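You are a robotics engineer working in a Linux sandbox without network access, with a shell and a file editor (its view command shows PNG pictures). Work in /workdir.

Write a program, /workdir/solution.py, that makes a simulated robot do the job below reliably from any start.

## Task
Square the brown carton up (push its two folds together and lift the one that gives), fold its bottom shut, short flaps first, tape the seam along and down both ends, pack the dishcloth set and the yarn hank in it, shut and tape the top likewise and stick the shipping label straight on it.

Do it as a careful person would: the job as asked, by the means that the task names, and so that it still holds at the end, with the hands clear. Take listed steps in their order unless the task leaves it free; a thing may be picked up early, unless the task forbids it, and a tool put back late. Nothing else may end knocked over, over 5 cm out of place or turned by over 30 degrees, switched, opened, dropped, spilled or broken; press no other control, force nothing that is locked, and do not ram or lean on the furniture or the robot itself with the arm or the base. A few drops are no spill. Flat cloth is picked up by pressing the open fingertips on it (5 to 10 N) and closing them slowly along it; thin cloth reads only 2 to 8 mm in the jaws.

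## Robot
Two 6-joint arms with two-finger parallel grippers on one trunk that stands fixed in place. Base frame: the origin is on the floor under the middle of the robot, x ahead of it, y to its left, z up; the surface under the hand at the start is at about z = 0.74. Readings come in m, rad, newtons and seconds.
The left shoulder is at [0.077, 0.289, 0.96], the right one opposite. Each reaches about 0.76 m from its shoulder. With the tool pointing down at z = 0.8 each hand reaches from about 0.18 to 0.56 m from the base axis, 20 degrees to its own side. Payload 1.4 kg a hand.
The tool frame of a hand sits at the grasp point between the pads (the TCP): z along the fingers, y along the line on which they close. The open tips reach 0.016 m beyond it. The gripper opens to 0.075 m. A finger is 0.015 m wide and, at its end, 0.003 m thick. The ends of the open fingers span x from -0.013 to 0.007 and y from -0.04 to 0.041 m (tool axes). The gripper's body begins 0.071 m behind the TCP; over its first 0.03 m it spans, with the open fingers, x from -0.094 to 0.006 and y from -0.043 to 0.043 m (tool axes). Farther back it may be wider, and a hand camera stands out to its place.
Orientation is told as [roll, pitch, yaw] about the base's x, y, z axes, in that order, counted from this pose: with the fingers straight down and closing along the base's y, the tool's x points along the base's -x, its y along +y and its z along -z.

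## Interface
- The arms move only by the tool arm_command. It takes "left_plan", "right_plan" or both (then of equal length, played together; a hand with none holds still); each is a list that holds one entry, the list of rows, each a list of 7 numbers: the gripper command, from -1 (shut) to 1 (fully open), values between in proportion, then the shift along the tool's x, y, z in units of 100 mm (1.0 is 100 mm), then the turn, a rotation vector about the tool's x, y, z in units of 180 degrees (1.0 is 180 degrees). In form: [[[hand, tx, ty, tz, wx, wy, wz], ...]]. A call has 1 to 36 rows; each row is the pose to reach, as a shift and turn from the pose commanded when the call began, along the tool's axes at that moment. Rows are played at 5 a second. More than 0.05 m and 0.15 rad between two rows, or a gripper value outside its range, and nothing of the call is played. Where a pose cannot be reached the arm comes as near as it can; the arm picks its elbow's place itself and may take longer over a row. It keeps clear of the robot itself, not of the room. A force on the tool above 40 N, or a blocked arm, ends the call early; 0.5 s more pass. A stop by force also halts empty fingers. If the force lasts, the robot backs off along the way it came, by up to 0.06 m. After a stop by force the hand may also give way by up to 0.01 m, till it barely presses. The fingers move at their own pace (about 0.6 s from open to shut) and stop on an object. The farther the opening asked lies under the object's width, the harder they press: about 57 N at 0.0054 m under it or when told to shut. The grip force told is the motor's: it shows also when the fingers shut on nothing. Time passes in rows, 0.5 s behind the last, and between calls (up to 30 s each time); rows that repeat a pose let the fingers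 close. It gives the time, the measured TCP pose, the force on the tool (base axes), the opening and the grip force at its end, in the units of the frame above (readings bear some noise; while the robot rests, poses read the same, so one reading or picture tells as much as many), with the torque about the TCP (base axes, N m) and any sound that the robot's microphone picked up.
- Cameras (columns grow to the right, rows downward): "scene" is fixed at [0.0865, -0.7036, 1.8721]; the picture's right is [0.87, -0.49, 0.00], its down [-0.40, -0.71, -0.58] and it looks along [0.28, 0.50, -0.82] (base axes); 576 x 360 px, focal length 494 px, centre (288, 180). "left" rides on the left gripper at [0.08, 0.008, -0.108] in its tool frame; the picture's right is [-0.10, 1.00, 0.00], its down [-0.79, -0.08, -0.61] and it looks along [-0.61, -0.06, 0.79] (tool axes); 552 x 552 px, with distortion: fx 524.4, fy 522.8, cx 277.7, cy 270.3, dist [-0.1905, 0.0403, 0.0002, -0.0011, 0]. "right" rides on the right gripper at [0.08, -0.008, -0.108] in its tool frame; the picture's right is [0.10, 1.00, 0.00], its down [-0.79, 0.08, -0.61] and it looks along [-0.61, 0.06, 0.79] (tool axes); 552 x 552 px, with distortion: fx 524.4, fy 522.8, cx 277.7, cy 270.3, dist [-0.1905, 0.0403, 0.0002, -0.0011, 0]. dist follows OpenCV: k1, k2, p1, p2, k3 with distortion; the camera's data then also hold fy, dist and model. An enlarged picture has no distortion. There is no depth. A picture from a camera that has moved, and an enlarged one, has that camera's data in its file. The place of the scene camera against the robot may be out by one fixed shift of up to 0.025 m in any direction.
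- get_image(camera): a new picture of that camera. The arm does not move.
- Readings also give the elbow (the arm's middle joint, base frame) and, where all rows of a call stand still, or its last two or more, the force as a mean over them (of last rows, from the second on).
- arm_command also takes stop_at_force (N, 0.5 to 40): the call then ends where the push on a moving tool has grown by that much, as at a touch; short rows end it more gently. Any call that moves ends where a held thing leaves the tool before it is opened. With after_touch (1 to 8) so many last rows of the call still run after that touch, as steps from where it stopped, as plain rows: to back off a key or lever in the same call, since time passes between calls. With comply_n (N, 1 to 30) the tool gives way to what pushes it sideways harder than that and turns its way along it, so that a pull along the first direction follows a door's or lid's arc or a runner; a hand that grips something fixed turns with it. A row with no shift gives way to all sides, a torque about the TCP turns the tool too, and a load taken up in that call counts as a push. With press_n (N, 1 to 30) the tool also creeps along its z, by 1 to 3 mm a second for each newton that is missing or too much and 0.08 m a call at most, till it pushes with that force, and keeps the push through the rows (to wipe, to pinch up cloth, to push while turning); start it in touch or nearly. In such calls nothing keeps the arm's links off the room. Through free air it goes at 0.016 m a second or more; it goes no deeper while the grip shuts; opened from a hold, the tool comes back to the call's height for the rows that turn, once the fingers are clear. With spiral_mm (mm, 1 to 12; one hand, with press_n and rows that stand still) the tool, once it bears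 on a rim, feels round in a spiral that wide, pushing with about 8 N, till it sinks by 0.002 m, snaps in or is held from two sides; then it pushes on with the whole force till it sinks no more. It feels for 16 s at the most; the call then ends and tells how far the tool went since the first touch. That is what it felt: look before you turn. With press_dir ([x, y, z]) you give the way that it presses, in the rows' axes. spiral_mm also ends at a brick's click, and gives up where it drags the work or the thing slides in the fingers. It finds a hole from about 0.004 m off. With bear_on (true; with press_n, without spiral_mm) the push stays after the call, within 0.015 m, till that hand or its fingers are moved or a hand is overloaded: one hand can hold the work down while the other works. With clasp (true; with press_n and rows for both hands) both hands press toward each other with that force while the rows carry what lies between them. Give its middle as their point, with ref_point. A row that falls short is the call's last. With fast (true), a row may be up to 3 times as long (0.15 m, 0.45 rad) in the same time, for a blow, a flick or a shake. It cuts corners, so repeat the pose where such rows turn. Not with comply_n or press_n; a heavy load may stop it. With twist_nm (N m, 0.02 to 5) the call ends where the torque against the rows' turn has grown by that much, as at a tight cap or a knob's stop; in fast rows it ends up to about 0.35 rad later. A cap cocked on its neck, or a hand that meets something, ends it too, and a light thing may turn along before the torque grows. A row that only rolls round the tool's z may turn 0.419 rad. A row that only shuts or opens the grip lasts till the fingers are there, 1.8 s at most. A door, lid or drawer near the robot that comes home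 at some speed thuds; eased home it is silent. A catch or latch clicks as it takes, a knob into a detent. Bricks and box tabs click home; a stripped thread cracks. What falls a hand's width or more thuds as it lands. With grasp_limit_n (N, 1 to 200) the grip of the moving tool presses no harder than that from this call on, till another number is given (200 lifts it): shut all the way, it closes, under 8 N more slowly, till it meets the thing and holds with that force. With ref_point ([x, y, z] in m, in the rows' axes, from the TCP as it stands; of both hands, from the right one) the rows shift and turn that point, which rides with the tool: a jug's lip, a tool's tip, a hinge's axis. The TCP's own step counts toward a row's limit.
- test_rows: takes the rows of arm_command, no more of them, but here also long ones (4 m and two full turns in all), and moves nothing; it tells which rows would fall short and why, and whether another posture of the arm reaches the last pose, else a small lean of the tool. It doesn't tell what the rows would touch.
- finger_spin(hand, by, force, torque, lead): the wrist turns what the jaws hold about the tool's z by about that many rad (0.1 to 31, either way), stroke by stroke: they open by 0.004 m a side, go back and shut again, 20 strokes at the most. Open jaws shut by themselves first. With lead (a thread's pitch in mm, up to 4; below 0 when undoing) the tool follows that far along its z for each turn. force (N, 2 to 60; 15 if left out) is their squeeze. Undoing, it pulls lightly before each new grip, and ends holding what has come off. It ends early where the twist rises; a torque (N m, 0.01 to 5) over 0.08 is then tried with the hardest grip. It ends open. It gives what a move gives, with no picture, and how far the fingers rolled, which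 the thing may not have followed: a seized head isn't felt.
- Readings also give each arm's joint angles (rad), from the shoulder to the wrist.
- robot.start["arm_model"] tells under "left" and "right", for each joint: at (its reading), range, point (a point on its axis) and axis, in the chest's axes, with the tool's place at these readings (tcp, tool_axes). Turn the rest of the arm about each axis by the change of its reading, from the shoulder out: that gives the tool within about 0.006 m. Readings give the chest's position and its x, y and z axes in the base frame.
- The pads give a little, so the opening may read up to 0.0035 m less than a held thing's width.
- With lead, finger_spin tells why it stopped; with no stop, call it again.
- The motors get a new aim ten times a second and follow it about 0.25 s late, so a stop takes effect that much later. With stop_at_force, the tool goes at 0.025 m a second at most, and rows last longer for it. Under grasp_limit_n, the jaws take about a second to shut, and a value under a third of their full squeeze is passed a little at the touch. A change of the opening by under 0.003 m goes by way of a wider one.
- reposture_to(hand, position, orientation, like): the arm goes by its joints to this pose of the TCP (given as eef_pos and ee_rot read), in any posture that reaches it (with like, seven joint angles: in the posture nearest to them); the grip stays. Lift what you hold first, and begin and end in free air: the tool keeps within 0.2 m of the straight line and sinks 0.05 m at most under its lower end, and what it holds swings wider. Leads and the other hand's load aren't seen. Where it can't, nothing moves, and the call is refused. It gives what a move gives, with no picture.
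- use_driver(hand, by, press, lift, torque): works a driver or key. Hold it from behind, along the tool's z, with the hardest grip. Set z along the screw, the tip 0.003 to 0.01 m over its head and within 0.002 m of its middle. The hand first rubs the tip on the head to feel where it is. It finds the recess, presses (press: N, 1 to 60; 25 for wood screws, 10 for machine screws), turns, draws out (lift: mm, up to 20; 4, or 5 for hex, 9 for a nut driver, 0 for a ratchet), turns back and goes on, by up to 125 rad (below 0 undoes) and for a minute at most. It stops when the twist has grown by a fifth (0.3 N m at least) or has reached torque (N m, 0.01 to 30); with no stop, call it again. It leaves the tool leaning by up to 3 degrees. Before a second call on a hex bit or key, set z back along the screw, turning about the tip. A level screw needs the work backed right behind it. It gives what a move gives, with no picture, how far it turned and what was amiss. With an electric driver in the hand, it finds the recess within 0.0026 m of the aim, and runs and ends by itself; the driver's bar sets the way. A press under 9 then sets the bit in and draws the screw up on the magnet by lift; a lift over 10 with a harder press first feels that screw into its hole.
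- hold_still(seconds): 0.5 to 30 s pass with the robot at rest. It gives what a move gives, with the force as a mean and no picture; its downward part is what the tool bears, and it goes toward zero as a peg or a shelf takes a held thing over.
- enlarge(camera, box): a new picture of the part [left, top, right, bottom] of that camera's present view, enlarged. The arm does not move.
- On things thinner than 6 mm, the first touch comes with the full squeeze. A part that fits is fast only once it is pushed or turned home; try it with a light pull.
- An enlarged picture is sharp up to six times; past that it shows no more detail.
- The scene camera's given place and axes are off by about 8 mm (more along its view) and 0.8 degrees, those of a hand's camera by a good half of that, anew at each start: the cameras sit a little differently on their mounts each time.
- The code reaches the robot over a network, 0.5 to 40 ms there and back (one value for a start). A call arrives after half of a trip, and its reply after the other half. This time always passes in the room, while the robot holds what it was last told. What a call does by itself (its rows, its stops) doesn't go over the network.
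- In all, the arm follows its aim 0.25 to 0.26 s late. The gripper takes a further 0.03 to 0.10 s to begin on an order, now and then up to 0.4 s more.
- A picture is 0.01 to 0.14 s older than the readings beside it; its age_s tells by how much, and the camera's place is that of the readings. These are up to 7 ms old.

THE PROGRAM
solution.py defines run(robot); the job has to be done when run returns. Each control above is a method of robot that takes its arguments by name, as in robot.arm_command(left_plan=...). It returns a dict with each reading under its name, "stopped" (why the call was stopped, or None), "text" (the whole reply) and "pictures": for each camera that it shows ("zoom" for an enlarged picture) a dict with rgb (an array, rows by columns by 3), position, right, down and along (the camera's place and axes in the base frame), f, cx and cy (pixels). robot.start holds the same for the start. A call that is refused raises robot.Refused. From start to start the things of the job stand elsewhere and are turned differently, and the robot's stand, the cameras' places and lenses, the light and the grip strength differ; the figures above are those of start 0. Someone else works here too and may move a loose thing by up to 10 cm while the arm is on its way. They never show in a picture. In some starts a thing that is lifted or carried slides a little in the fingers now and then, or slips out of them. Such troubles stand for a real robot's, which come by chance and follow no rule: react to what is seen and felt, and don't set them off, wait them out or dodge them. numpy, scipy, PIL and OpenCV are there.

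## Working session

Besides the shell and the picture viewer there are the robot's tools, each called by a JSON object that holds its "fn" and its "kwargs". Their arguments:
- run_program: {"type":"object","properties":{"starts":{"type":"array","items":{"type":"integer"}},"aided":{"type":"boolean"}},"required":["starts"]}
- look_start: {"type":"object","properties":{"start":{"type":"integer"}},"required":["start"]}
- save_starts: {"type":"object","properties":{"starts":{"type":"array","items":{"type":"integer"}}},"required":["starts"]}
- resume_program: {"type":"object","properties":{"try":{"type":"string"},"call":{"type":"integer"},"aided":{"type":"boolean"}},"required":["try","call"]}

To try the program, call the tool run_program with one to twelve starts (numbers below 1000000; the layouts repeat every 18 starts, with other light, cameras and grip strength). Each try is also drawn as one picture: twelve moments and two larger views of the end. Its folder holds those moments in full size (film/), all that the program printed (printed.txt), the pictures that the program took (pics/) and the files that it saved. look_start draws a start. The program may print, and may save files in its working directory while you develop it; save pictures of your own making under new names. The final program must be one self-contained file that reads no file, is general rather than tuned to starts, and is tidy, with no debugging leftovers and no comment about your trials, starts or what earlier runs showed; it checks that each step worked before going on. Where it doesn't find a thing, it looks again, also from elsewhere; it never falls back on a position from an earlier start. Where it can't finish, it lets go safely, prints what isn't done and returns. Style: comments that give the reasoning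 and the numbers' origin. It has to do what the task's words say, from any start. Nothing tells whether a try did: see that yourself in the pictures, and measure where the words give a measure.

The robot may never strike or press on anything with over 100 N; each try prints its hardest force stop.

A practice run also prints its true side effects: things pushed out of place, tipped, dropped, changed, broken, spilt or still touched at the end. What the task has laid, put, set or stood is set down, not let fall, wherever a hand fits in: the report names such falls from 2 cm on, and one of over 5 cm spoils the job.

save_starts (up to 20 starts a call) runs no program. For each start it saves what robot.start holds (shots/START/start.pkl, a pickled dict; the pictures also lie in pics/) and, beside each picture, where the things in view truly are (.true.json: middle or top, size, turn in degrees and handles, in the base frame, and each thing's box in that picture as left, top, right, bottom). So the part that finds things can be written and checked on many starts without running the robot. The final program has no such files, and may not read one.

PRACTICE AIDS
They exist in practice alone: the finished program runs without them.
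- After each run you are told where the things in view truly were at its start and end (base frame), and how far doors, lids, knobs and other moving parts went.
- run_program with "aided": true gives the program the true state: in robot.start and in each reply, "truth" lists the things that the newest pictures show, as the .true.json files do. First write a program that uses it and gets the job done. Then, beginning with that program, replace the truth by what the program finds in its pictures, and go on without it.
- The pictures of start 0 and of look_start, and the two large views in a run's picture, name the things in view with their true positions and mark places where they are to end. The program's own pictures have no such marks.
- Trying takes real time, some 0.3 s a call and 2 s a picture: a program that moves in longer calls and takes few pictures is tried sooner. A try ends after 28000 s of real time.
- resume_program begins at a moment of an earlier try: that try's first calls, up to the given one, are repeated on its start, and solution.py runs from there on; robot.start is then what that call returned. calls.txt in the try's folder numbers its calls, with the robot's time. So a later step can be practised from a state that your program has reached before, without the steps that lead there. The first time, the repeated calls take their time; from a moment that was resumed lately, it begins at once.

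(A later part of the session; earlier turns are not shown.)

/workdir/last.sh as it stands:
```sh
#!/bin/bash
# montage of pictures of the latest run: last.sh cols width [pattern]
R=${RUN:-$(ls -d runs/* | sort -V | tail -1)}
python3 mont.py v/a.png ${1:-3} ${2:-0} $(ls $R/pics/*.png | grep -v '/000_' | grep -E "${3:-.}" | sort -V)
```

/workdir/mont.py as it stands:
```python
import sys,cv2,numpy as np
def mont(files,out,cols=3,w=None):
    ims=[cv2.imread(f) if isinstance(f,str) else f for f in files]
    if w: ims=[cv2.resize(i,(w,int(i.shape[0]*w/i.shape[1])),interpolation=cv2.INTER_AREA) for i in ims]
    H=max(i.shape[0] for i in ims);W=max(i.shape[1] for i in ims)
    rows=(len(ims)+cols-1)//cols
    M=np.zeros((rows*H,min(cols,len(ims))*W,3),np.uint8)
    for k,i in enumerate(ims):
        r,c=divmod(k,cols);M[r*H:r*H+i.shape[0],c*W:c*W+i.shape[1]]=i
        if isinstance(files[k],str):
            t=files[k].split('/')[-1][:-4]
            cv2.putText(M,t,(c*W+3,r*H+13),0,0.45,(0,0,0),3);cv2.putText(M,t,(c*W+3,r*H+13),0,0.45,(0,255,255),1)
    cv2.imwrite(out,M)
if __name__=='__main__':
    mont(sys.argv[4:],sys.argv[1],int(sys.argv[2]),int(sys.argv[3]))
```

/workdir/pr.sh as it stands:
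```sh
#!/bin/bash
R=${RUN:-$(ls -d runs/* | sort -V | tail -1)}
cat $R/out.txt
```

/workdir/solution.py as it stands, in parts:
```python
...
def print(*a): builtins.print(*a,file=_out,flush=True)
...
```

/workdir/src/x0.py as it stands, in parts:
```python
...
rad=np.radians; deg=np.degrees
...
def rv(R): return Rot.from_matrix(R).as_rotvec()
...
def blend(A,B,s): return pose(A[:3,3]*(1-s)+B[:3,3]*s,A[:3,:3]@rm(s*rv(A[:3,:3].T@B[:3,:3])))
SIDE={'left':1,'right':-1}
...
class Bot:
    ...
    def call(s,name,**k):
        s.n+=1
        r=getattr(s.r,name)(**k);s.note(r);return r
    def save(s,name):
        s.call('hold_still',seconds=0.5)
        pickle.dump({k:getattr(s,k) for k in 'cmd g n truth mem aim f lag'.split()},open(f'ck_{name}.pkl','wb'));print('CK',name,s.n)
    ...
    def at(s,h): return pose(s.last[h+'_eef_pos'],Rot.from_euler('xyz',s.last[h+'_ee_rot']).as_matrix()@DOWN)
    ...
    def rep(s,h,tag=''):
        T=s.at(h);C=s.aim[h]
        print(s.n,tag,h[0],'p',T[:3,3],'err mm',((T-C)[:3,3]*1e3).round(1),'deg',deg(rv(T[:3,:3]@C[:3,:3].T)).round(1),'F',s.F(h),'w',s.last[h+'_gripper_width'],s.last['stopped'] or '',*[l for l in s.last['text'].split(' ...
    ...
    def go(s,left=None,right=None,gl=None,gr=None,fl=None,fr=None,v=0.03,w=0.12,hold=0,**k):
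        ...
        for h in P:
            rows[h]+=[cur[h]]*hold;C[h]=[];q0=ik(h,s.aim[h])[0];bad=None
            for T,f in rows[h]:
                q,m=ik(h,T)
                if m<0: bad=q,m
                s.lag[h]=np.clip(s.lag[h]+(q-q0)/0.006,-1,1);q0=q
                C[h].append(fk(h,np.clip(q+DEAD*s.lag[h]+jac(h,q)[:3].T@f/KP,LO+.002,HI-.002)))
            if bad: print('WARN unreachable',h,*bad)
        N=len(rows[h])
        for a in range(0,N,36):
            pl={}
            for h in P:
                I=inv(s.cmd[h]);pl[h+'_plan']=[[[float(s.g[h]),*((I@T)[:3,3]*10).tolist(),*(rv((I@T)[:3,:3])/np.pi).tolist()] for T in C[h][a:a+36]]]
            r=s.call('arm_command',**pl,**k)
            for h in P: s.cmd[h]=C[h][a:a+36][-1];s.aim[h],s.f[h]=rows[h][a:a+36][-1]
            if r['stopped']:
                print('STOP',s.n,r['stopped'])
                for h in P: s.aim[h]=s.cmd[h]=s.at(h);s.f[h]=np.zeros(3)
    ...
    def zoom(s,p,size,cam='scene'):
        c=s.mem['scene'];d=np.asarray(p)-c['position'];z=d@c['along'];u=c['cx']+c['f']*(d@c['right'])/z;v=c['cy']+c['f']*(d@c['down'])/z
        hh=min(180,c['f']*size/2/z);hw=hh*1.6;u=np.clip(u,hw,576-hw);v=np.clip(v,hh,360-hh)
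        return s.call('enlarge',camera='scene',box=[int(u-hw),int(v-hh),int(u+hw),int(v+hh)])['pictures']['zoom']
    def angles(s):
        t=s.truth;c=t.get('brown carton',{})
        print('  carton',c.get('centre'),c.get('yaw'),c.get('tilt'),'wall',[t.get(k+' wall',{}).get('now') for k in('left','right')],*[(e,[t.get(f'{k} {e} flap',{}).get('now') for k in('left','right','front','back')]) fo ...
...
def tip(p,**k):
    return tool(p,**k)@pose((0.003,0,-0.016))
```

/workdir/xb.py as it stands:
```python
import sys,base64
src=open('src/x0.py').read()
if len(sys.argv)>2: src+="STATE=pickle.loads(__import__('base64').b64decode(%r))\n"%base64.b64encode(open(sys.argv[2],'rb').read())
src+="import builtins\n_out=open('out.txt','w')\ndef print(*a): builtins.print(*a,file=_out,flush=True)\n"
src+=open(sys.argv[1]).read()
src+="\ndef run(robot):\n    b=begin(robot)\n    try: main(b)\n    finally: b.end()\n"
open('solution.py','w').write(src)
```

View /workdir/v/a.png

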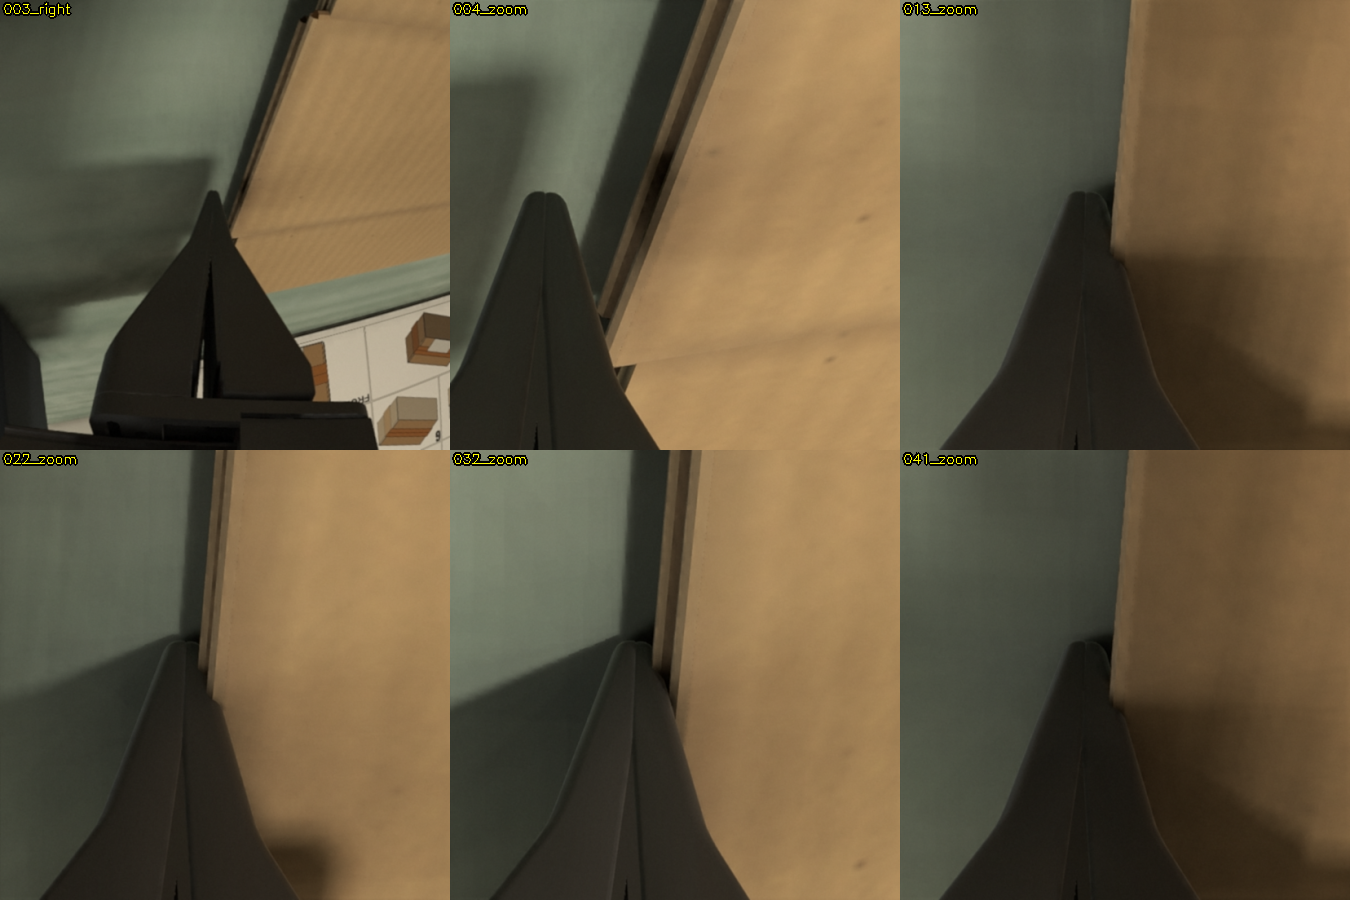

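```bash
cd /workdir; cat > exp/e2.py <<'E'
def main(b):
    x=0.413;y0=-0.2
    b.go(gr=-1,gl=-1)
    L=lambda y,z,r:tip((x,y+y0,TZ+z),roll=-r)
    R=lambda y,z,r:tip((x,y+y0,TZ+z),roll=r)
    b.go(L(0.295,0.12,0),R(-.115,.12,0))
    for rl,rr in ((12,12),(0,0),(25,0),(0,25),(25,25)):
        b.go(L(0.295,0.02,rl),R(-0.115,0.02,rr))
        b.go(L(0.295,0,rl),R(-0.115,0,rr),v=0.015,fl=(0,0,-1),fr=(0,0,-1))
        b.go(L(0.279,0,rl),R(-0.099,0,rr),v=0.005,fl=(0,-6,-1),fr=(0,6,0))
        for f in (6,12,18,24,32):
            b.go(right=R(-0.099,0.02,rr),v=.005,fl=(0,-f,-1),fr=(0,f,0),hold=2);b.rep('right',(rl,rr,f));b.angles()
            if b.truth['left wall']['now']>5: break
        if b.truth['left wall']['now']>5: break
        b.go(right=R(-0.099,0.0,rr),fl=(0,0,0),fr=(0,0,0))
    b.go(fl=(0,-5,-1),fr=(0,5,0))
    b.zoom((x,-0.15,0.8),0.4);b.save('a')
E
python3 xb.py exp/e2.py
```

```text
(no output)
```

{"fn": "run_program", "kwargs": {"starts": [10], "aided": true}}

```text
start 10: the program ran to its end; ended at 71 s after 50 calls; force stops 0; side effects: parcel left is still touched; picture: runs/009_start10/film.png
truly, at the start (base frame, m): brown carton middle [0.413, -0.035, 0.742], turned -90.0 degrees; dishcloth set middle [0.346, 0.227, 0.765], turned -68.0 degrees; brown carton inside top [0.368, -0.035, 0.818], turned -90.0 degrees; yarn hank middle [0.506, 0.326, 0.766], turned -78.0 degrees; shipping label middle [0.538, -0.46, 0.815], turned -90.0 degrees; brown carton back bottom flap middle [0.324, -0.185, 0.751], turned to 0.0 degrees (shut 90.0, open 0.0); brown carton back wall middle [0.413, -0.185, 0.751], turned to 178.0 degrees (shut 90.0, open 0.0); brown carton front bottom flap middle [0.324, -0.035, 0.742], turned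 to 0.0 degrees (shut 90.0, open 0.0); brown carton left bottom flap middle [0.328, 0.0, 0.748], turned to 0.0 degrees (shut 90.0, open 0.0); brown carton left wall middle [0.413, 0.0, 0.748], turned to 2.0 degrees (shut 90.0, open 0.0); brown carton left top flap middle [0.498, 0.0, 0.748], turned to 0.0 degrees (shut 90.0, open 0.0); brown carton back top flap middle [0.502, -0.185, 0.751], turned to 0.0 degrees (shut 90.0, open 0.0); brown carton front top flap middle [0.502, -0.035, 0.742], turned to 0.0 degrees (shut 90.0, open 0.0); red tape gun middle [0.347, -0.484, 0.769], turned -80.0 degrees
truly, at the end (base frame, m): brown carton middle [0.41, 0.044, 0.742], turned -91.0 degrees; dishcloth set middle [0.344, 0.251, 0.765], turned -67.0 degrees; brown carton inside top [0.365, 0.044, 0.818], turned -91.0 degrees; yarn hank middle [0.506, 0.326, 0.766], turned -78.0 degrees; shipping label middle [0.538, -0.46, 0.815], turned -90.0 degrees; brown carton left wall middle [0.41, 0.079, 0.748], turned to 2.0 degrees (shut 90.0, open 0.0); brown carton left top flap middle [0.495, 0.078, 0.748], turned to 0.0 degrees (shut 90.0, open 0.0); brown carton left bottom flap middle [0.325, 0.08, 0.748], turned to 0.0 degrees (shut 90.0, open 0.0); brown carton front top flap middle [0.498, 0.043, 0.742], turned to 0.1 degrees (shut 90.0, open 0.0); brown carton front bottom flap middle [0.321, 0.045, 0.742], turned to 0.0 degrees (shut 90.0, open 0.0); brown carton right wall middle [0.408, -0.141, 0.744], turned to 2.0 degrees (shut 90.0, open 0.0); brown carton right bottom flap middle [0.323, -0.14, 0.744], turned to -0.1 degrees (shut 90.0, open 0.0); brown carton right top flap middle [0.493, -0.142, 0.744], turned to 0.0 degrees (shut 90.0, open 0.0); brown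 carton back wall middle [0.408, -0.106, 0.751], turned to 178.0 degrees (shut 90.0, open 0.0); brown carton back top flap middle [0.497, -0.107, 0.751], turned to 0.2 degrees (shut 90.0, open 0.0); brown carton back bottom flap middle [0.319, -0.105, 0.751], turned to 0.2 degrees (shut 90.0, open 0.0)
truly, parts that move: brown carton back bottom flap turns from 90 (shut) to 0 (open) degrees: 0 at the start, 0 to 0.2 on the way, 0.2 at the end; brown carton back wall turns from 90 (shut) to 0 (open) degrees: 178 at the start, 177.9 to 178 on the way, 178 at the end; brown carton front bottom flap turns from 90 (shut) to 0 (open) degrees: 0 at the start, 0 to 0.1 on the way, 0 at the end; brown carton left bottom flap turns from 90 (shut) to 0 (open) degrees: 0 at the start, 0 to 0 on the way, 0 at the end; brown carton left wall turns from 90 (shut) to 0 (open) degrees: 2 at the start, 2 to 2.1 on the way, 2 at the end; brown carton left top flap turns from 90 (shut) to 0 (open) degrees: 0 at the start, 0 to 0 on the way, 0 at the end; brown carton back top flap turns from 90 (shut) to 0 (open) degrees: 0 at the start, 0 to 0.2 on the way, 0.2 at the end; brown carton front top flap turns from 90 (shut) to 0 (open) degrees: 0 at the start, 0 to 0.2 on the way, 0.1 at the end
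```

```bash
cd /workdir; ./pr.sh | cut -c1-130
```

```text
6 (12, 12, 6) r p [ 0.4071 -0.2975  0.7738] err mm [-2.9  4.8 -1.9] deg [ 0.7  1.1 -0. ] F [ 0.8 -6.  -1.8] w 0.0 
  carton [0.413, -0.036, 0.747] -90.0 2 wall [2.0, None] ('bottom', [0.0, None, 0.0, 0.0]) ('top', [0.0, None, 0.0, 0.0])
7 (12, 12, 12) r p [ 0.4077 -0.2959  0.7768] err mm [-2.3  6.4  1.1] deg [ 0.9  0.9 -0.1] F [ 0.1 -9.7 -2.1] w 0.0 
  carton [0.413, -0.036, 0.748] -90.0 3 wall [2.0, None] ('bottom', [0.0, None, 0.0, 0.0]) ('top', [0.0, None, 0.0, 0.0])
8 (12, 12, 18) r p [ 0.4084 -0.2943  0.7781] err mm [-1.6  8.   2.4] deg [ 1.2  0.8 -0.1] F [  0.3 -16.3  -0.8] w 0.0 
  carton [0.413, -0.036, 0.748] -90.0 3 wall [2.0, None] ('bottom', [0.0, None, 0.0, 0.0]) ('top', [0.0, None, 0.1, 0.0])
9 (12, 12, 24) r p [ 0.4083 -0.2925  0.7783] err mm [-1.7  9.8  2.6] deg [ 1.4  0.8 -0. ] F [ -1.  -21.    0.4] w 0.0 
  carton [0.413, -0.036, 0.748] -90.0 3 wall [2.0, None] ('bottom', [0.0, None, 0.0, 0.0]) ('top', [0.0, None, 0.1, 0.0])
10 (12, 12, 32) r p [ 0.4083 -0.2904  0.7786] err mm [-1.7 11.9  2.9] deg [ 1.6  0.9 -0. ] F [ -0.5 -28.    0.1] w 0.0 
  carton [0.413, -0.036, 0.748] -90.0 3 wall [2.0, None] ('bottom', [0.0, None, 0.0, 0.0]) ('top', [0.0, None, 0.1, 0.0])
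15 (0, 0, 6) r p [ 0.4077 -0.2978  0.7732] err mm [-2.3  1.2 -2.8] deg [-0.3  0.8  0.1] F [ 0.1 -5.2 -1. ] w 0.0 
  carton [0.413, -0.038, 0.747] -90.0 3 wall [2.0, None] ('bottom', [0.0, None, 0.0, 0.0]) ('top', [0.0, None, 0.1, 0.0])
16 (0, 0, 12) r p [ 0.4094 -0.2953  0.7766] err mm [-0.6  3.7  0.6] deg [-0.   0.6  0.1] F [ -0.6 -11.1  -1. ] w 0.0 
  carton [0.413, -0.037, 0.748] -90.0 3 wall [2.0, None] ('bottom', [0.0, None, 0.0, 0.0]) ('top', [0.0, None, 0.1, 0.0])
17 (0, 0, 18) r p [ 0.409  -0.2931  0.7774] err mm [-1.   5.9  1.4] deg [ 0.2  0.8 -0. ] F [ -1.1 -15.3  -0.3] w 0.0 
  carton [0.413, -0.036, 0.748] -90.0 3 wall [2.0, None] ('bottom', [0.0, None, 0.0, 0.0]) ('top', [0.0, None, 0.1, 0.0])
18 (0, 0, 24) r p [ 0.4082 -0.2912  0.7776] err mm [-1.8  7.8  1.6] deg [ 0.4  1.  -0. ] F [ -0.7 -21.8   0.6] w 0.0 
  carton [0.412, -0.036, 0.748] -90.0 3 wall [2.0, None] ('bottom', [0.0, None, 0.0, 0.0]) ('top', [0.0, None, 0.1, 0.0])
19 (0, 0, 32) r p [ 0.4069 -0.2887  0.7782] err mm [-3.1 10.3  2.2] deg [0.6 1.3 0.1] F [  0.3 -26.3   0.8] w 0.0 
  carton [0.41, -0.035, 0.748] -90.0 3 wall [2.1, None] ('bottom', [0.0, None, 0.0, 0.0]) ('top', [0.0, None, 0.2, 0.0])
24 (25, 0, 6) r p [ 0.4079 -0.2926  0.7727] err mm [-2.1  6.4 -3.3] deg [ 0.9  0.8 -0.1] F [ 0.1 -3.7 -0.6] w 0.0 
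  carton [0.409, -0.032, 0.746] -91.0 2 wall [2.0, None] ('bottom', [0.0, None, 0.0, 0.0]) ('top', [0.0, None, 0.2, 0.0])
25 (25, 0, 12) r p [ 0.4076 -0.253   0.7763] err mm [-2.4 46.   0.3] deg [ 8.3  0.8 -0.2] F [ 1.1 -1.  -1.6] w 0.0 
  carton [0.41, -0.029, 0.742] -91.0 0 wall [2.0, None] ('bottom', [0.0, None, 0.0, 0.0]) ('top', [0.0, None, 0.2, 0.0])
26 (25, 0, 18) r p [ 0.4053 -0.2291  0.7816] err mm [-4.7 69.9  5.6] deg [13.3  1.4 -0.2] F [ 0.9  0.6 -0.1] w 0.0 
  carton [0.41, -0.029, 0.742] -91.0 0 wall [2.0, None] ('bottom', [0.0, None, 0.0, 0.0]) ('top', [0.0, None, 0.2, 0.0])
27 (25, 0, 24) r p [ 0.4024 -0.2053  0.7862] err mm [-7.6 93.7 10.2] deg [17.9  2.  -0.1] F [-0.5  0.4 -0.2] w 0.0 
  carton [0.41, -0.029, 0.742] -91.0 0 wall [2.0, None] ('bottom', [0.0, None, 0.0, 0.0]) ('top', [0.0, None, 0.2, 0.0])
28 (25, 0, 32) r p [ 0.3967 -0.1754  0.7944] err mm [-13.3 123.6  18.4] deg [24.2  3.7 -0.3] F [ 1.4 -0.4 -0.9] w 0.0 
  carton [0.41, -0.029, 0.742] -91.0 0 wall [2.0, None] ('bottom', [0.0, None, 0.0, 0.0]) ('top', [0.0, None, 0.2, 0.0])
33 (0, 25, 6) r p [ 0.4081 -0.2984  0.7736] err mm [-1.9  7.4 -0.9] deg [ 1.2  0.6 -0.4] F [-0.5 -5.1 -0.5] w 0.0 
  carton [0.407, -0.034, 0.746] -90.0 2 wall [2.0, None] ('bottom', [0.0, None, 0.0, 0.0]) ('top', [0.0, None, 0.2, 0.0])
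34 (0, 25, 12) r p [ 0.4081 -0.2972  0.7748] err mm [-1.9  8.6  0.3] deg [ 1.4  0.7 -0.3] F [  0.  -10.2  -0.9] w 0.0 
  carton [0.407, -0.034, 0.747] -90.0 3 wall [2.0, None] ('bottom', [0.0, None, 0.0, 0.0]) ('top', [0.0, None, 0.2, 0.0])
35 (0, 25, 18) r p [ 0.4084 -0.2954  0.7756] err mm [-1.6 10.4  1.1] deg [ 1.6  0.6 -0.2] F [ -1.4 -16.5   0.3] w 0.0 
  carton [0.407, -0.034, 0.747] -90.0 3 wall [2.0, None] ('bottom', [0.0, None, 0.0, 0.0]) ('top', [0.0, None, 0.2, 0.0])
36 (0, 25, 24) r p [ 0.4088 -0.2942  0.7768] err mm [-1.2 11.6  2.3] deg [ 1.8  0.7 -0.2] F [  0.1 -20.8  -0.6] w 0.0 
  carton [0.407, -0.034, 0.747] -90.0 3 wall [2.0, None] ('bottom', [0.0, None, 0.0, 0.0]) ('top', [0.0, None, 0.2, 0.0])
37 (0, 25, 32) r p [ 0.4086 -0.2916  0.7773] err mm [-1.4 14.2  2.8] deg [ 2.1  0.7 -0. ] F [  1.4 -27.2   0. ] w 0.0 
  carton [0.406, -0.034, 0.747] -90.0 3 wall [2.0, None] ('bottom', [0.0, None, 0.0, 0.0]) ('top', [0.0, None, 0.2, 0.0])
42 (25, 25, 6) r p [ 0.4046 -0.2822  0.7738] err mm [-5.4 23.6 -0.7] deg [ 3.9  2.2 -0.2] F [-0.2  0.  -1.1] w 0.0 
  carton [0.406, -0.015, 0.746] -91.0 2 wall [2.0, None] ('bottom', [0.0, None, 0.1, 0.0]) ('top', [0.0, None, 0.2, 0.0])
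43 (25, 25, 12) r p [ 0.4019 -0.2616  0.7838] err mm [-8.1 44.2  9.3] deg [ 8.5  3.3 -0.4] F [ 0.4 -0.3 -1.1] w 0.0 
  carton [0.406, 0.006, 0.749] -92.0 4 wall [2.0, None] ('bottom', [0.0, None, 0.1, 0.0]) ('top', [0.0, None, 0.2, 0.0])
44 (25, 25, 18) r p [ 0.3989 -0.2433  0.792 ] err mm [-11.1  62.5  17.5] deg [12.4  4.7 -0.7] F [ 0.1  0.1 -1.1] w 0.0 
  carton [0.407, 0.025, 0.751] -91.0 5 wall [2.0, None] ('bottom', [0.0, None, 0.1, 0.0]) ('top', [0.0, None, 0.2, 0.0])
45 (25, 25, 24) r p [ 0.3947 -0.2226  0.8014] err mm [-15.3  83.2  26.9] deg [17.1  6.2 -1.2] F [ 1.6 -0.5 -0.2] w 0.0 
  carton [0.41, 0.042, 0.742] -91.0 0 wall [2.0, None] ('bottom', [0.0, None, 0.0, 0.2]) ('top', [0.0, None, 0.1, 0.2])
46 (25, 25, 32) r p [ 0.3861 -0.1969  0.8151] err mm [-23.9 108.9  40.6] deg [22.9  9.1 -1.6] F [ 1.2 -1.1 -1.7] w 0.0 
  carton [0.41, 0.042, 0.742] -91.0 0 wall [2.0, None] ('bottom', [0.0, None, 0.0, 0.2]) ('top', [0.0, None, 0.1, 0.2])
CK a 50
```

```bash
cd /workdir; cat > exp/e2.py <<'E'
def main(b):
    x=0.463;y0=0
    b.go(gr=-1,gl=-1)
    L=lambda y,z,r:tip((x,y+y0,TZ+z),roll=-r)
    R=lambda y,z,r:tip((x,y+y0,TZ+z),roll=r)
    b.go(L(0.295,0.12,0),R(-.115,.12,0))
    for rl,rr,zl,zr in ((50,50,0,.005),(50,50,0,.007),(50,50,.002,.006),(50,50,0,.003)):
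        y0=b.truth['brown carton']['centre'][1]-.165
        b.go(L(0.295,0.03,rl),R(-0.115,0.03,rr))
        b.go(L(0.295,0.002,rl),R(-0.115,0.002,rr),v=0.008,fl=(0,0,-2),fr=(0,0,-2))
        hl,hr=[(b.at(h)-b.aim[h])[2,3]+.002 for h in SIDE];print(hl,hr)
        b.go(L(0.292,hl+zl,rl),R(-0.112,hr+zr,rr),v=0.002)
        b.go(L(0.276,hl+zl,rl),R(-0.096,hr+zr,rr),v=0.003);b.rep('left');b.rep('right')
        for f,up in ((5,0),(8,0.01),(14,.015),(20,.015),(26,.015),(33,.015)):
            b.go(right=R(-0.096,hr+zr+up,rr),v=.004,fl=(0,-f,0),fr=(0,f,0),hold=1);b.rep('right',(f,b.truth['left wall']['now'],b.truth['brown carton']['tilt']))
            if f==8:
                for h in SIDE: b.call('enlarge',camera=h,box=[200,150,350,300])
            if (b.at('right')-b.aim['right'])[1,3]>.025: break
        if b.truth['left wall']['now']>5: break
        b.go(right=R(-0.099,0.01,rr),fl=(0,0,0),fr=(0,0,0))
    b.zoom((x,0.05,0.8),0.4);b.save('a')
E
python3 xb.py exp/e2.py
```

```text
(no output)
```

{"fn": "run_program", "kwargs": {"starts": [4], "aided": true}}

```text
start 4: the program ran to its end; ended at 18 s after 16 calls; force stops 0; side effects: parcel is still touched; parcel right is still touched; picture: runs/010_start4/film.png
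truly, at the start (base frame, m): brown carton middle [0.463, 0.165, 0.742], turned -90.0 degrees; dishcloth set middle [0.412, 0.483, 0.765], turned -130.0 degrees; brown carton inside top [0.418, 0.165, 0.818], turned -90.0 degrees; yarn hank middle [0.565, 0.487, 0.766], turned -111.0 degrees; shipping label middle [0.588, -0.26, 0.815], turned -90.0 degrees; brown carton back bottom flap middle [0.374, 0.015, 0.751], turned to 0.0 degrees (shut 90.0, open 0.0); brown carton left bottom flap middle [0.378, 0.2, 0.748], turned to 0.0 degrees (shut 90.0, open 0.0); brown carton front bottom flap middle [0.374, 0.165, 0.742], turned to 0.0 degrees (shut 90.0, open 0.0); brown carton left wall middle [0.463, 0.2, 0.748], turned to 2.0 degrees (shut 90.0, open 0.0); brown carton back wall middle [0.463, 0.015, 0.751], turned to 178.0 degrees (shut 90.0, open 0.0); brown carton left top flap middle [0.548, 0.2, 0.748], turned to 0.0 degrees (shut 90.0, open 0.0); brown carton front top flap middle [0.552, 0.165, 0.742], turned to 0.0 degrees (shut 90.0, open 0.0); brown carton back top flap middle [0.552, 0.015, 0.751], turned to 0.0 degrees (shut 90.0, open 0.0); red tape gun middle [0.397, -0.284, 0.769], turned -80.0 degrees
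truly, at the end (base frame, m): brown carton middle [0.464, 0.165, 0.742], turned -94.0 degrees; dishcloth set middle [0.412, 0.483, 0.765], turned -130.0 degrees; brown carton inside top [0.419, 0.169, 0.819], turned -94.0 degrees; yarn hank middle [0.565, 0.487, 0.766], turned -111.0 degrees; shipping label middle [0.588, -0.26, 0.815], turned -90.0 degrees; brown carton right wall middle [0.45, -0.019, 0.753], turned to 8.3 degrees (shut 90.0, open 0.0); brown carton left wall middle [0.466, 0.201, 0.757], turned to 8.3 degrees (shut 90.0, open 0.0); brown carton right bottom flap middle [0.365, -0.012, 0.753], turned to -0.0 degrees (shut 90.0, open 0.0); brown carton left bottom flap middle [0.382, 0.208, 0.757], turned to 0.0 degrees (shut 90.0, open 0.0); brown carton back wall middle [0.452, 0.017, 0.767], turned to 171.7 degrees (shut 90.0, open 0.0); brown carton left top flap middle [0.551, 0.195, 0.757], turned to 0.0 degrees (shut 90.0, open 0.0); brown carton back bottom flap middle [0.364, 0.024, 0.767], turned to 0.0 degrees (shut 90.0, open 0.0); brown carton front bottom flap middle [0.375, 0.172, 0.742], turned to 0.0 degrees (shut 90.0, open 0.0); brown carton front top flap middle [0.552, 0.159, 0.742], turned to 0.0 degrees (shut 90.0, open 0.0); brown carton back top flap middle [0.541, 0.011, 0.767], turned to 0.0 degrees (shut 90.0, open 0.0); red tape gun middle [0.397, -0.284, 0.769], turned -80.0 degrees
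truly, parts that move: brown carton back bottom flap turns from 90 (shut) to 0 (open) degrees: 0 at the start, 0 to 0 on the way, 0 at the end; brown carton left bottom flap turns from 90 (shut) to 0 (open) degrees: 0 at the start, 0 to 0 on the way, 0 at the end; brown carton front bottom flap turns from 90 (shut) to 0 (open) degrees: 0 at the start, 0 to 0 on the way, 0 at the end; brown carton left wall turns from 90 (shut) to 0 (open) degrees: 2 at the start, 2 to 8.3 on the way, 8.3 at the end; brown carton back wall turns from 90 (shut) to 0 (open) degrees: 178 at the start, 171.7 to 178 on the way, 171.7 at the end; brown carton left top flap turns from 90 (shut) to 0 (open) degrees: 0 at the start, 0 to 0 on the way, 0 at the end; brown carton front top flap turns from 90 (shut) to 0 (open) degrees: 0 at the start, 0 to 0 on the way, 0 at the end; brown carton back top flap turns from 90 (shut) to 0 (open) degrees: 0 at the start, 0 to 0 on the way, 0 at the end
```

```bash
cd /workdir; ./pr.sh | cut -c1-130; ./last.sh 4 350
```

```text
0.0010153982450153958 0.004615398245015443
6  l p [0.4609 0.2929 0.7523] err mm [0.9 4.6 1. ] deg [ 0.2 -0.1  0.8] F [1.4 2.9 1. ] w 0.0 
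6  r p [ 0.4575 -0.1077  0.757 ] err mm [-2.5  0.6 -2.9] deg [ 0.2  0.7 -0.1] F [ 1.5 -0.3 -1.5] w 0.0 
7 (5, 2.0, 0) r p [ 0.4551 -0.1063  0.7573] err mm [-4.9  2.  -2.6] deg [0.3 1.2 0.1] F [-0.4 -3.9 -0.9] w 0.0 
8 (8, 2.0, 1) r p [ 0.4511 -0.106   0.7632] err mm [-8.9  2.3 -6.7] deg [-0.1  2.2  0.2] F [ 1.2 -7.7 -1.8] w 0.0 
11 (14, 2.0, 2) r p [ 0.4498 -0.1038  0.7705] err mm [-10.2   4.5  -4.4] deg [0.  2.2 0.6] F [  1.2 -13.3  -1.5] w 0.0 
12 (20, 2.0, 2) r p [ 0.447  -0.1019  0.773 ] err mm [-13.    6.4  -1.9] deg [0.1 2.9 0.6] F [  2.1 -18.3   0.1] w 0.0 
13 (26, 2.0, 2) r p [ 0.4403 -0.1     0.774 ] err mm [-19.7   8.3  -0.9] deg [-0.   4.5  1. ] F [  0.1 -21.5  -0.7] w 0.0 
14 (33, 8.3, 0) r p [ 0.437  -0.0969  0.7754] err mm [-23.   11.4   0.5] deg [-0.2  5.   1.4] F [ -0.4 -29.1   0.7] w 0.0 
CK a 16
```

View /workdir/v/a.png

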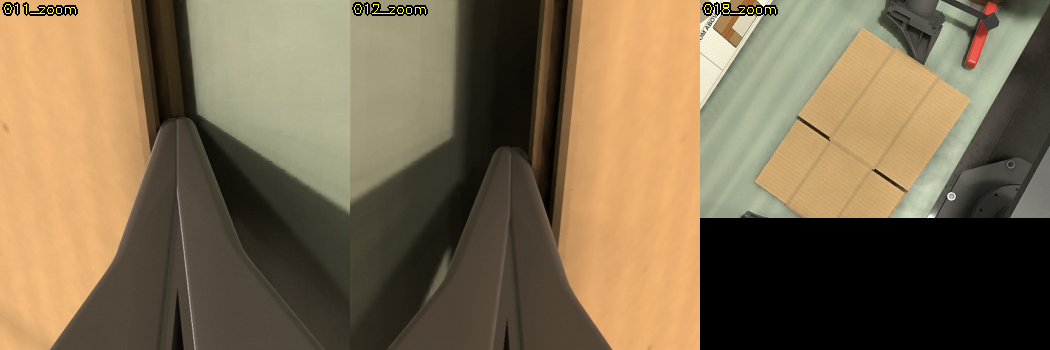

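```bash
cd /workdir; cat > exp/e4.py <<'E'
def main(b):
    x=0.463;y0=0
    print([k for k in b.r.start])
    L=lambda y,z,r:tip((x,y+y0,TZ+z),roll=-r)
    R=lambda y,z,r:tip((x-.005,y+y0,TZ+z),roll=r)
    def arc(a,r=.151,back=0): a=rad(a);return R(0.055-r*np.cos(a)-(.004+back)*np.sin(a),0.003+r*np.sin(a)-(.004+back)*np.cos(a),50)
    b.go(right=arc(10),v=0.005,fr=(0,12,0),fl=(0,-12,-1));b.angles()
    for a,f in ((20,7),(35,4),(50,2),(70,1),(90,1)):
        b.go(right=arc(a,.151-.015*a/90),v=0.007,fr=(0,f,0),fl=(0,-f,-2));b.rep('right',a);b.angles()
    b.save('b')
    b.go(right=[arc(a,.135) for a in (80,70,60,50)],v=0.01);b.angles();b.zoom((x,0.1,0.8),0.4);b.angles()
    b.call('hold_still',seconds=3);b.angles()
    for top in (105,120,140):
        b.go(L(.279,0,70),right=arc(70,.13));
        b.go(right=[arc(a,.12) for a in np.linspace(80,top,5)],v=0.01);b.angles()
        b.go(right=[arc(a,.12) for a in np.linspace(top,60,5)],v=0.015);b.angles()
    b.zoom((x,0.1,0.8),0.4)
E
python3 xb.py exp/e4.py runs/010_start4/ck_a.pkl; tail -2 runs/010_start4/calls.txt
```

```text
15 17.2 s enlarge
16 18.2 s hold_still
```

{"fn": "resume_program", "kwargs": {"try": "010_start4", "call": 16, "aided": true}}

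```text
start 4: the program crashed; ended at 37 s after 11 calls; force stops 0; side effects: parcel is still touched; parcel right is still touched; picture: runs/011_start4/film.png
truly, at the start (base frame, m): brown carton middle [0.463, 0.165, 0.742], turned -90.0 degrees; dishcloth set middle [0.412, 0.483, 0.765], turned -130.0 degrees; brown carton inside top [0.418, 0.165, 0.818], turned -90.0 degrees; yarn hank middle [0.565, 0.487, 0.766], turned -111.0 degrees; shipping label middle [0.588, -0.26, 0.815], turned -90.0 degrees; brown carton back bottom flap middle [0.374, 0.015, 0.751], turned to 0.0 degrees (shut 90.0, open 0.0); brown carton left bottom flap middle [0.378, 0.2, 0.748], turned to 0.0 degrees (shut 90.0, open 0.0); brown carton front bottom flap middle [0.374, 0.165, 0.742], turned to 0.0 degrees (shut 90.0, open 0.0); brown carton left wall middle [0.463, 0.2, 0.748], turned to 2.0 degrees (shut 90.0, open 0.0); brown carton back wall middle [0.463, 0.015, 0.751], turned to 178.0 degrees (shut 90.0, open 0.0); brown carton left top flap middle [0.548, 0.2, 0.748], turned to 0.0 degrees (shut 90.0, open 0.0); brown carton front top flap middle [0.552, 0.165, 0.742], turned to 0.0 degrees (shut 90.0, open 0.0); brown carton back top flap middle [0.552, 0.015, 0.751], turned to 0.0 degrees (shut 90.0, open 0.0); red tape gun middle [0.397, -0.284, 0.769], turned -80.0 degrees
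truly, at the end (base frame, m): brown carton middle [0.472, 0.176, 0.782], turned -90.0 degrees; dishcloth set middle [0.412, 0.483, 0.765], turned -130.0 degrees; brown carton inside top [0.428, 0.204, 0.853], turned -90.0 degrees; yarn hank middle [0.565, 0.487, 0.766], turned -111.0 degrees; shipping label middle [0.588, -0.26, 0.815], turned -90.0 degrees; brown carton right wall middle [0.471, 0.006, 0.856], turned to 4.7 degrees (shut 90.0, open 0.0); brown carton left wall middle [0.473, 0.212, 0.778], turned to 4.7 degrees (shut 90.0, open 0.0); brown carton right bottom flap middle [0.386, 0.007, 0.856], turned to -0.0 degrees (shut 90.0, open 0.0); brown carton back wall middle [0.471, 0.043, 0.852], turned to 175.3 degrees (shut 90.0, open 0.0); brown carton back bottom flap middle [0.382, 0.043, 0.852], turned to 0.0 degrees (shut 90.0, open 0.0); brown carton right top flap middle [0.556, 0.005, 0.856], turned to -0.0 degrees (shut 90.0, open 0.0); brown carton left bottom flap middle [0.388, 0.213, 0.778], turned to 0.0 degrees (shut 90.0, open 0.0); brown carton left top flap middle [0.557, 0.212, 0.778], turned to 0.0 degrees (shut 90.0, open 0.0); brown carton back top flap middle [0.56, 0.042, 0.852], turned to 0.0 degrees (shut 90.0, open 0.0); brown carton front bottom flap middle [0.383, 0.176, 0.782], turned to 0.0 degrees (shut 90.0, open 0.0); brown carton front top flap middle [0.561, 0.175, 0.782], turned to 0.0 degrees (shut 90.0, open 0.0)
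truly, parts that move: brown carton back bottom flap turns from 90 (shut) to 0 (open) degrees: 0 at the start, 0 to 0 on the way, 0 at the end; brown carton left bottom flap turns from 90 (shut) to 0 (open) degrees: 0 at the start, 0 to 0 on the way, 0 at the end; brown carton front bottom flap turns from 90 (shut) to 0 (open) degrees: 0 at the start, 0 to 0 on the way, 0 at the end; brown carton left wall turns from 90 (shut) to 0 (open) degrees: 2 at the start, 2 to 8.3 on the way, 4.7 at the end; brown carton back wall turns from 90 (shut) to 0 (open) degrees: 178 at the start, 171.7 to 178 on the way, 175.3 at the end; brown carton left top flap turns from 90 (shut) to 0 (open) degrees: 0 at the start, 0 to 0 on the way, 0 at the end; brown carton front top flap turns from 90 (shut) to 0 (open) degrees: 0 at the start, 0 to 0 on the way, 0 at the end; brown carton back top flap turns from 90 (shut) to 0 (open) degrees: 0 at the start, 0 to 0 on the way, 0 at the end
Traceback (most recent call last):
  File "solution.py", line 158, in run
    try: main(b)
         ~~~~^^^
  File "solution.py", line 151, in main
    b.go(L(.279,0,70),right=arc(70,.13));
    ~~~~^^^^^^^^^^^^^^^^^^^^^^^^^^^^^^^^
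  File "solution.py", line 104, in go
    r=s.call('arm_command',**pl,**k)
  File "solution.py", line 60, in call
    r=getattr(s.r,name)(**k);s.note(r);return r
Refused: row 3 steps farther than a row can; nothing moved
```

```bash
cd /workdir; ./pr.sh | cut -c1-330; ./last.sh 4 500; ls runs; tail -30 runs/011*/calls.txt | head -20
```

```text
['stopped', 'text', 't', 'left_eef_pos', 'left_ee_rot', 'left_force', 'left_mean force', 'left_moment', 'left_gripper_width', 'left_grip_force', 'left_joint angles', 'left_elbow', 'right_eef_pos', 'right_ee_rot', 'right_force', 'right_mean force', 'right_moment', 'right_gripper_width', 'right_grip_force', 'right_joint angles', '
  carton [0.464, 0.165, 0.742] -94.0 0 wall [7.5, 8.3] ('bottom', [0.0, None, 0.0, 0.0]) ('top', [0.0, None, 0.0, 0.0])
18 20 r p [ 0.4457 -0.1003  0.7908] err mm [-9.3 -2.9 -9.2] deg [-1.2  2.1  0.1] F [-0.4 -7.6 -0.8] w 0.0 
  carton [0.466, 0.165, 0.748] -93.0 3 wall [7.5, 8.3] ('bottom', [0.0, None, 0.0, 0.0]) ('top', [0.0, None, 0.0, 0.0])
19 35 r p [ 0.4546 -0.0915  0.8261] err mm [ -0.4 -13.   -7.2] deg [-2.5  1.  -1.2] F [ 2.1 -7.8  0. ] w 0.0 
  carton [0.469, 0.17, 0.758] -92.0 9 wall [7.5, 8.3] ('bottom', [0.0, None, 0.0, 0.0]) ('top', [0.0, None, 0.0, 0.0])
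20 50 r p [ 0.4534 -0.053   0.8526] err mm [-1.6 -1.  -7.4] deg [-2.1  0.9 -0.5] F [ 2.7 -2.1 -0.1] w 0.0 
  carton [0.47, 0.177, 0.779] -92.0 20 wall [5.0, 8.3] ('bottom', [0.0, None, 0.0, 0.0]) ('top', [0.0, None, 0.0, 0.0])
21 70 r p [ 0.4505 -0.0053  0.8847] err mm [-4.5  3.4  1.9] deg [-0.2  0.1  0.4] F [-1.9 -0.5 -0.4] w 0.0 
  carton [0.472, 0.185, 0.798] -91.0 31 wall [4.8, 8.3] ('bottom', [0.0, None, 0.0, 0.0]) ('top', [0.0, None, 0.0, 0.0])
22 90 r p [0.4673 0.0239 0.9168] err mm [ 12.3 -14.8  27.5] deg [ 2.5 -1.2 -1.3] F [ -3.1 -10.3   6.4] w 0.0 
  carton [0.477, 0.191, 0.808] -88.0 37 wall [4.8, 8.3] ('bottom', [0.0, None, 0.0, 0.0]) ('top', [0.0, None, 0.0, 0.0])
CK b 23
  carton [0.472, 0.176, 0.782] -90.0 22 wall [4.7, 8.3] ('bottom', [0.0, None, 0.0, 0.0]) ('top', [0.0, None, 0.0, 0.0])
  carton [0.472, 0.176, 0.782] -90.0 22 wall [4.7, 8.3] ('bottom', [0.0, -0.0, 0.0, 0.0]) ('top', [0.0, None, 0.0, 0.0])
  carton [0.472, 0.176, 0.782] -90.0 22 wall [4.7, 8.3] ('bottom', [0.0, -0.0, 0.0, 0.0]) ('top', [0.0, None, 0.0, 0.0])
WARN unreachable left [-0.3264  1.5988  0.5972  1.6678  0.4733 -0.7803] -0.131795293586761
002_start5
003_start4
004_start4
005_start5
006_start5
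007_start10
008_start10
009_start10
010_start4
011_start4
1 1.2 s arm_command
2 3.3 s arm_command
3 5.4 s arm_command
4 6.7 s arm_command
5 8.5 s arm_command
6 10.2 s arm_command
7 11.3 s arm_command
8 12.6 s arm_command
9 12.6 s enlarge
10 12.7 s enlarge
11 13.8 s arm_command
12 14.9 s arm_command
13 16.0 s arm_command
14 17.1 s arm_command
15 17.2 s enlarge
16 18.2 s hold_still
17 19.9 s arm_command
18 21.2 s arm_command
19 22.9 s arm_command
20 24.8 s arm_command
```

View /workdir/v/a.png

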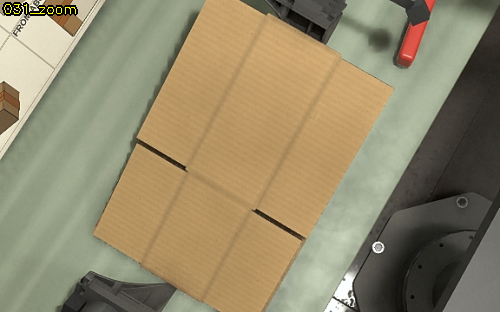

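```bash
cd /workdir; python3 - <<'E'
s=open('src/x0.py').read()
s=s.replace("        N=len(rows[h])\n","""        i=0
        while i<len(rows[h]):
            pv={h:C[h][i-1] if i else s.cmd[h] for h in P}
            if any(np.linalg.norm((C[h][i]-pv[h])[:3,3])>.048 or np.linalg.norm(rv(C[h][i][:3,:3].T@pv[h][:3,:3]))>.145 for h in P):
                for h in P: C[h].insert(i,blend(pv[h],C[h][i],.5));rows[h].insert(i,rows[h][i])
            else: i+=1
        N=len(rows[h])
""")
open('src/x0.py','w').write(s)
E
cat > exp/e4.py <<'E'
def main(b):
    x=0.463;y0=0
    L=lambda y,z,r:tip((x,y+y0,TZ+z),roll=-r)
    R=lambda y,z,r:tip((x-.005,y+y0,TZ+z),roll=r)
    def arc(a,r=.151,back=0): a=rad(a);return R(0.055-r*np.cos(a)-(.004+back)*np.sin(a),0.003+r*np.sin(a)-(.004+back)*np.cos(a),50)
    for a,f in ((14,26),(20,20),(28,14),(38,9),(50,5),(70,3),(90,2)):
        b.go(right=arc(a,.151-.01*a/90),v=0.007,fr=(0,f,0),fl=(0,-f,-2));b.rep('right',a);b.angles()
    b.save('b')
    b.go(right=[arc(a,.135) for a in (80,70,60,50)],v=0.01,fl=(0,0,-1));b.angles();b.zoom((x,0.1,0.8),0.4);b.angles()
    b.call('hold_still',seconds=3);b.angles()
    for top in (105,120):
        b.go(right=arc(70,.13));
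        b.go(right=[arc(a,.12) for a in np.linspace(80,top,5)],v=0.01);b.angles();b.rep('right',top)
        b.go(right=[arc(a,.12) for a in np.linspace(top,60,5)],v=0.015);b.angles()
    b.zoom((x,0.1,0.8),0.4)
E
python3 xb.py exp/e4.py runs/010_start4/ck_a.pkl
```

```text
(no output)
```

{"fn": "resume_program", "kwargs": {"try": "010_start4", "call": 16, "aided": true}}

```text
start 4: the program ran to its end; ended at 50 s after 18 calls; force stops 0; side effects: parcel is still touched; parcel right is still touched; picture: runs/012_start4/film.png
truly, at the start (base frame, m): brown carton middle [0.463, 0.165, 0.742], turned -90.0 degrees; dishcloth set middle [0.412, 0.483, 0.765], turned -130.0 degrees; brown carton inside top [0.418, 0.165, 0.818], turned -90.0 degrees; yarn hank middle [0.565, 0.487, 0.766], turned -111.0 degrees; shipping label middle [0.588, -0.26, 0.815], turned -90.0 degrees; brown carton back bottom flap middle [0.374, 0.015, 0.751], turned to 0.0 degrees (shut 90.0, open 0.0); brown carton left bottom flap middle [0.378, 0.2, 0.748], turned to 0.0 degrees (shut 90.0, open 0.0); brown carton front bottom flap middle [0.374, 0.165, 0.742], turned to 0.0 degrees (shut 90.0, open 0.0); brown carton left wall middle [0.463, 0.2, 0.748], turned to 2.0 degrees (shut 90.0, open 0.0); brown carton back wall middle [0.463, 0.015, 0.751], turned to 178.0 degrees (shut 90.0, open 0.0); brown carton left top flap middle [0.548, 0.2, 0.748], turned to 0.0 degrees (shut 90.0, open 0.0); brown carton front top flap middle [0.552, 0.165, 0.742], turned to 0.0 degrees (shut 90.0, open 0.0); brown carton back top flap middle [0.552, 0.015, 0.751], turned to 0.0 degrees (shut 90.0, open 0.0); red tape gun middle [0.397, -0.284, 0.769], turned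 -80.0 degrees
truly, at the end (base frame, m): brown carton middle [0.462, 0.166, 0.78], turned -87.0 degrees; dishcloth set middle [0.412, 0.483, 0.765], turned -130.0 degrees; brown carton inside top [0.416, 0.191, 0.852], turned -87.0 degrees; yarn hank middle [0.565, 0.487, 0.766], turned -111.0 degrees; shipping label middle [0.588, -0.26, 0.815], turned -90.0 degrees; brown carton right wall middle [0.469, 0.008, 0.87], turned to 23.3 degrees (shut 90.0, open 0.0); brown carton right bottom flap middle [0.384, 0.004, 0.87], turned to 0.0 degrees (shut 90.0, open 0.0); brown carton left wall middle [0.46, 0.217, 0.796], turned to 23.3 degrees (shut 90.0, open 0.0); brown carton back wall middle [0.467, 0.059, 0.887], turned to 156.7 degrees (shut 90.0, open 0.0); brown carton right top flap middle [0.554, 0.012, 0.87], turned to 0.7 degrees (shut 90.0, open 0.0); brown carton back bottom flap middle [0.378, 0.055, 0.886], turned to 0.1 degrees (shut 90.0, open 0.0); brown carton left top flap middle [0.544, 0.221, 0.796], turned to 0.0 degrees (shut 90.0, open 0.0); brown carton left bottom flap middle [0.375, 0.213, 0.796], turned to 0.0 degrees (shut 90.0, open 0.0); brown carton back top flap middle [0.555, 0.063, 0.886], turned to 0.1 degrees (shut 90.0, open 0.0); brown carton front top flap middle [0.551, 0.17, 0.78], turned to 0.1 degrees (shut 90.0, open 0.0); brown carton front bottom flap middle [0.373, 0.162, 0.78], turned to 0.4 degrees (shut 90.0, open 0.0)
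truly, parts that move: brown carton back bottom flap turns from 90 (shut) to 0 (open) degrees: 0 at the start, 0 to 0.1 on the way, 0.1 at the end; brown carton left bottom flap turns from 90 (shut) to 0 (open) degrees: 0 at the start, 0 to 0 on the way, 0 at the end; brown carton front bottom flap turns from 90 (shut) to 0 (open) degrees: 0 at the start, 0 to 0.4 on the way, 0.4 at the end; brown carton left wall turns from 90 (shut) to 0 (open) degrees: 2 at the start, 2 to 42.8 on the way, 23.3 at the end; brown carton back wall turns from 90 (shut) to 0 (open) degrees: 178 at the start, 137.2 to 178 on the way, 156.7 at the end; brown carton left top flap turns from 90 (shut) to 0 (open) degrees: 0 at the start, 0 to 0 on the way, 0 at the end; brown carton front top flap turns from 90 (shut) to 0 (open) degrees: 0 at the start, 0 to 0.1 on the way, 0.1 at the end; brown carton back top flap turns from 90 (shut) to 0 (open) degrees: 0 at the start, 0 to 0.1 on the way, 0.1 at the end
```

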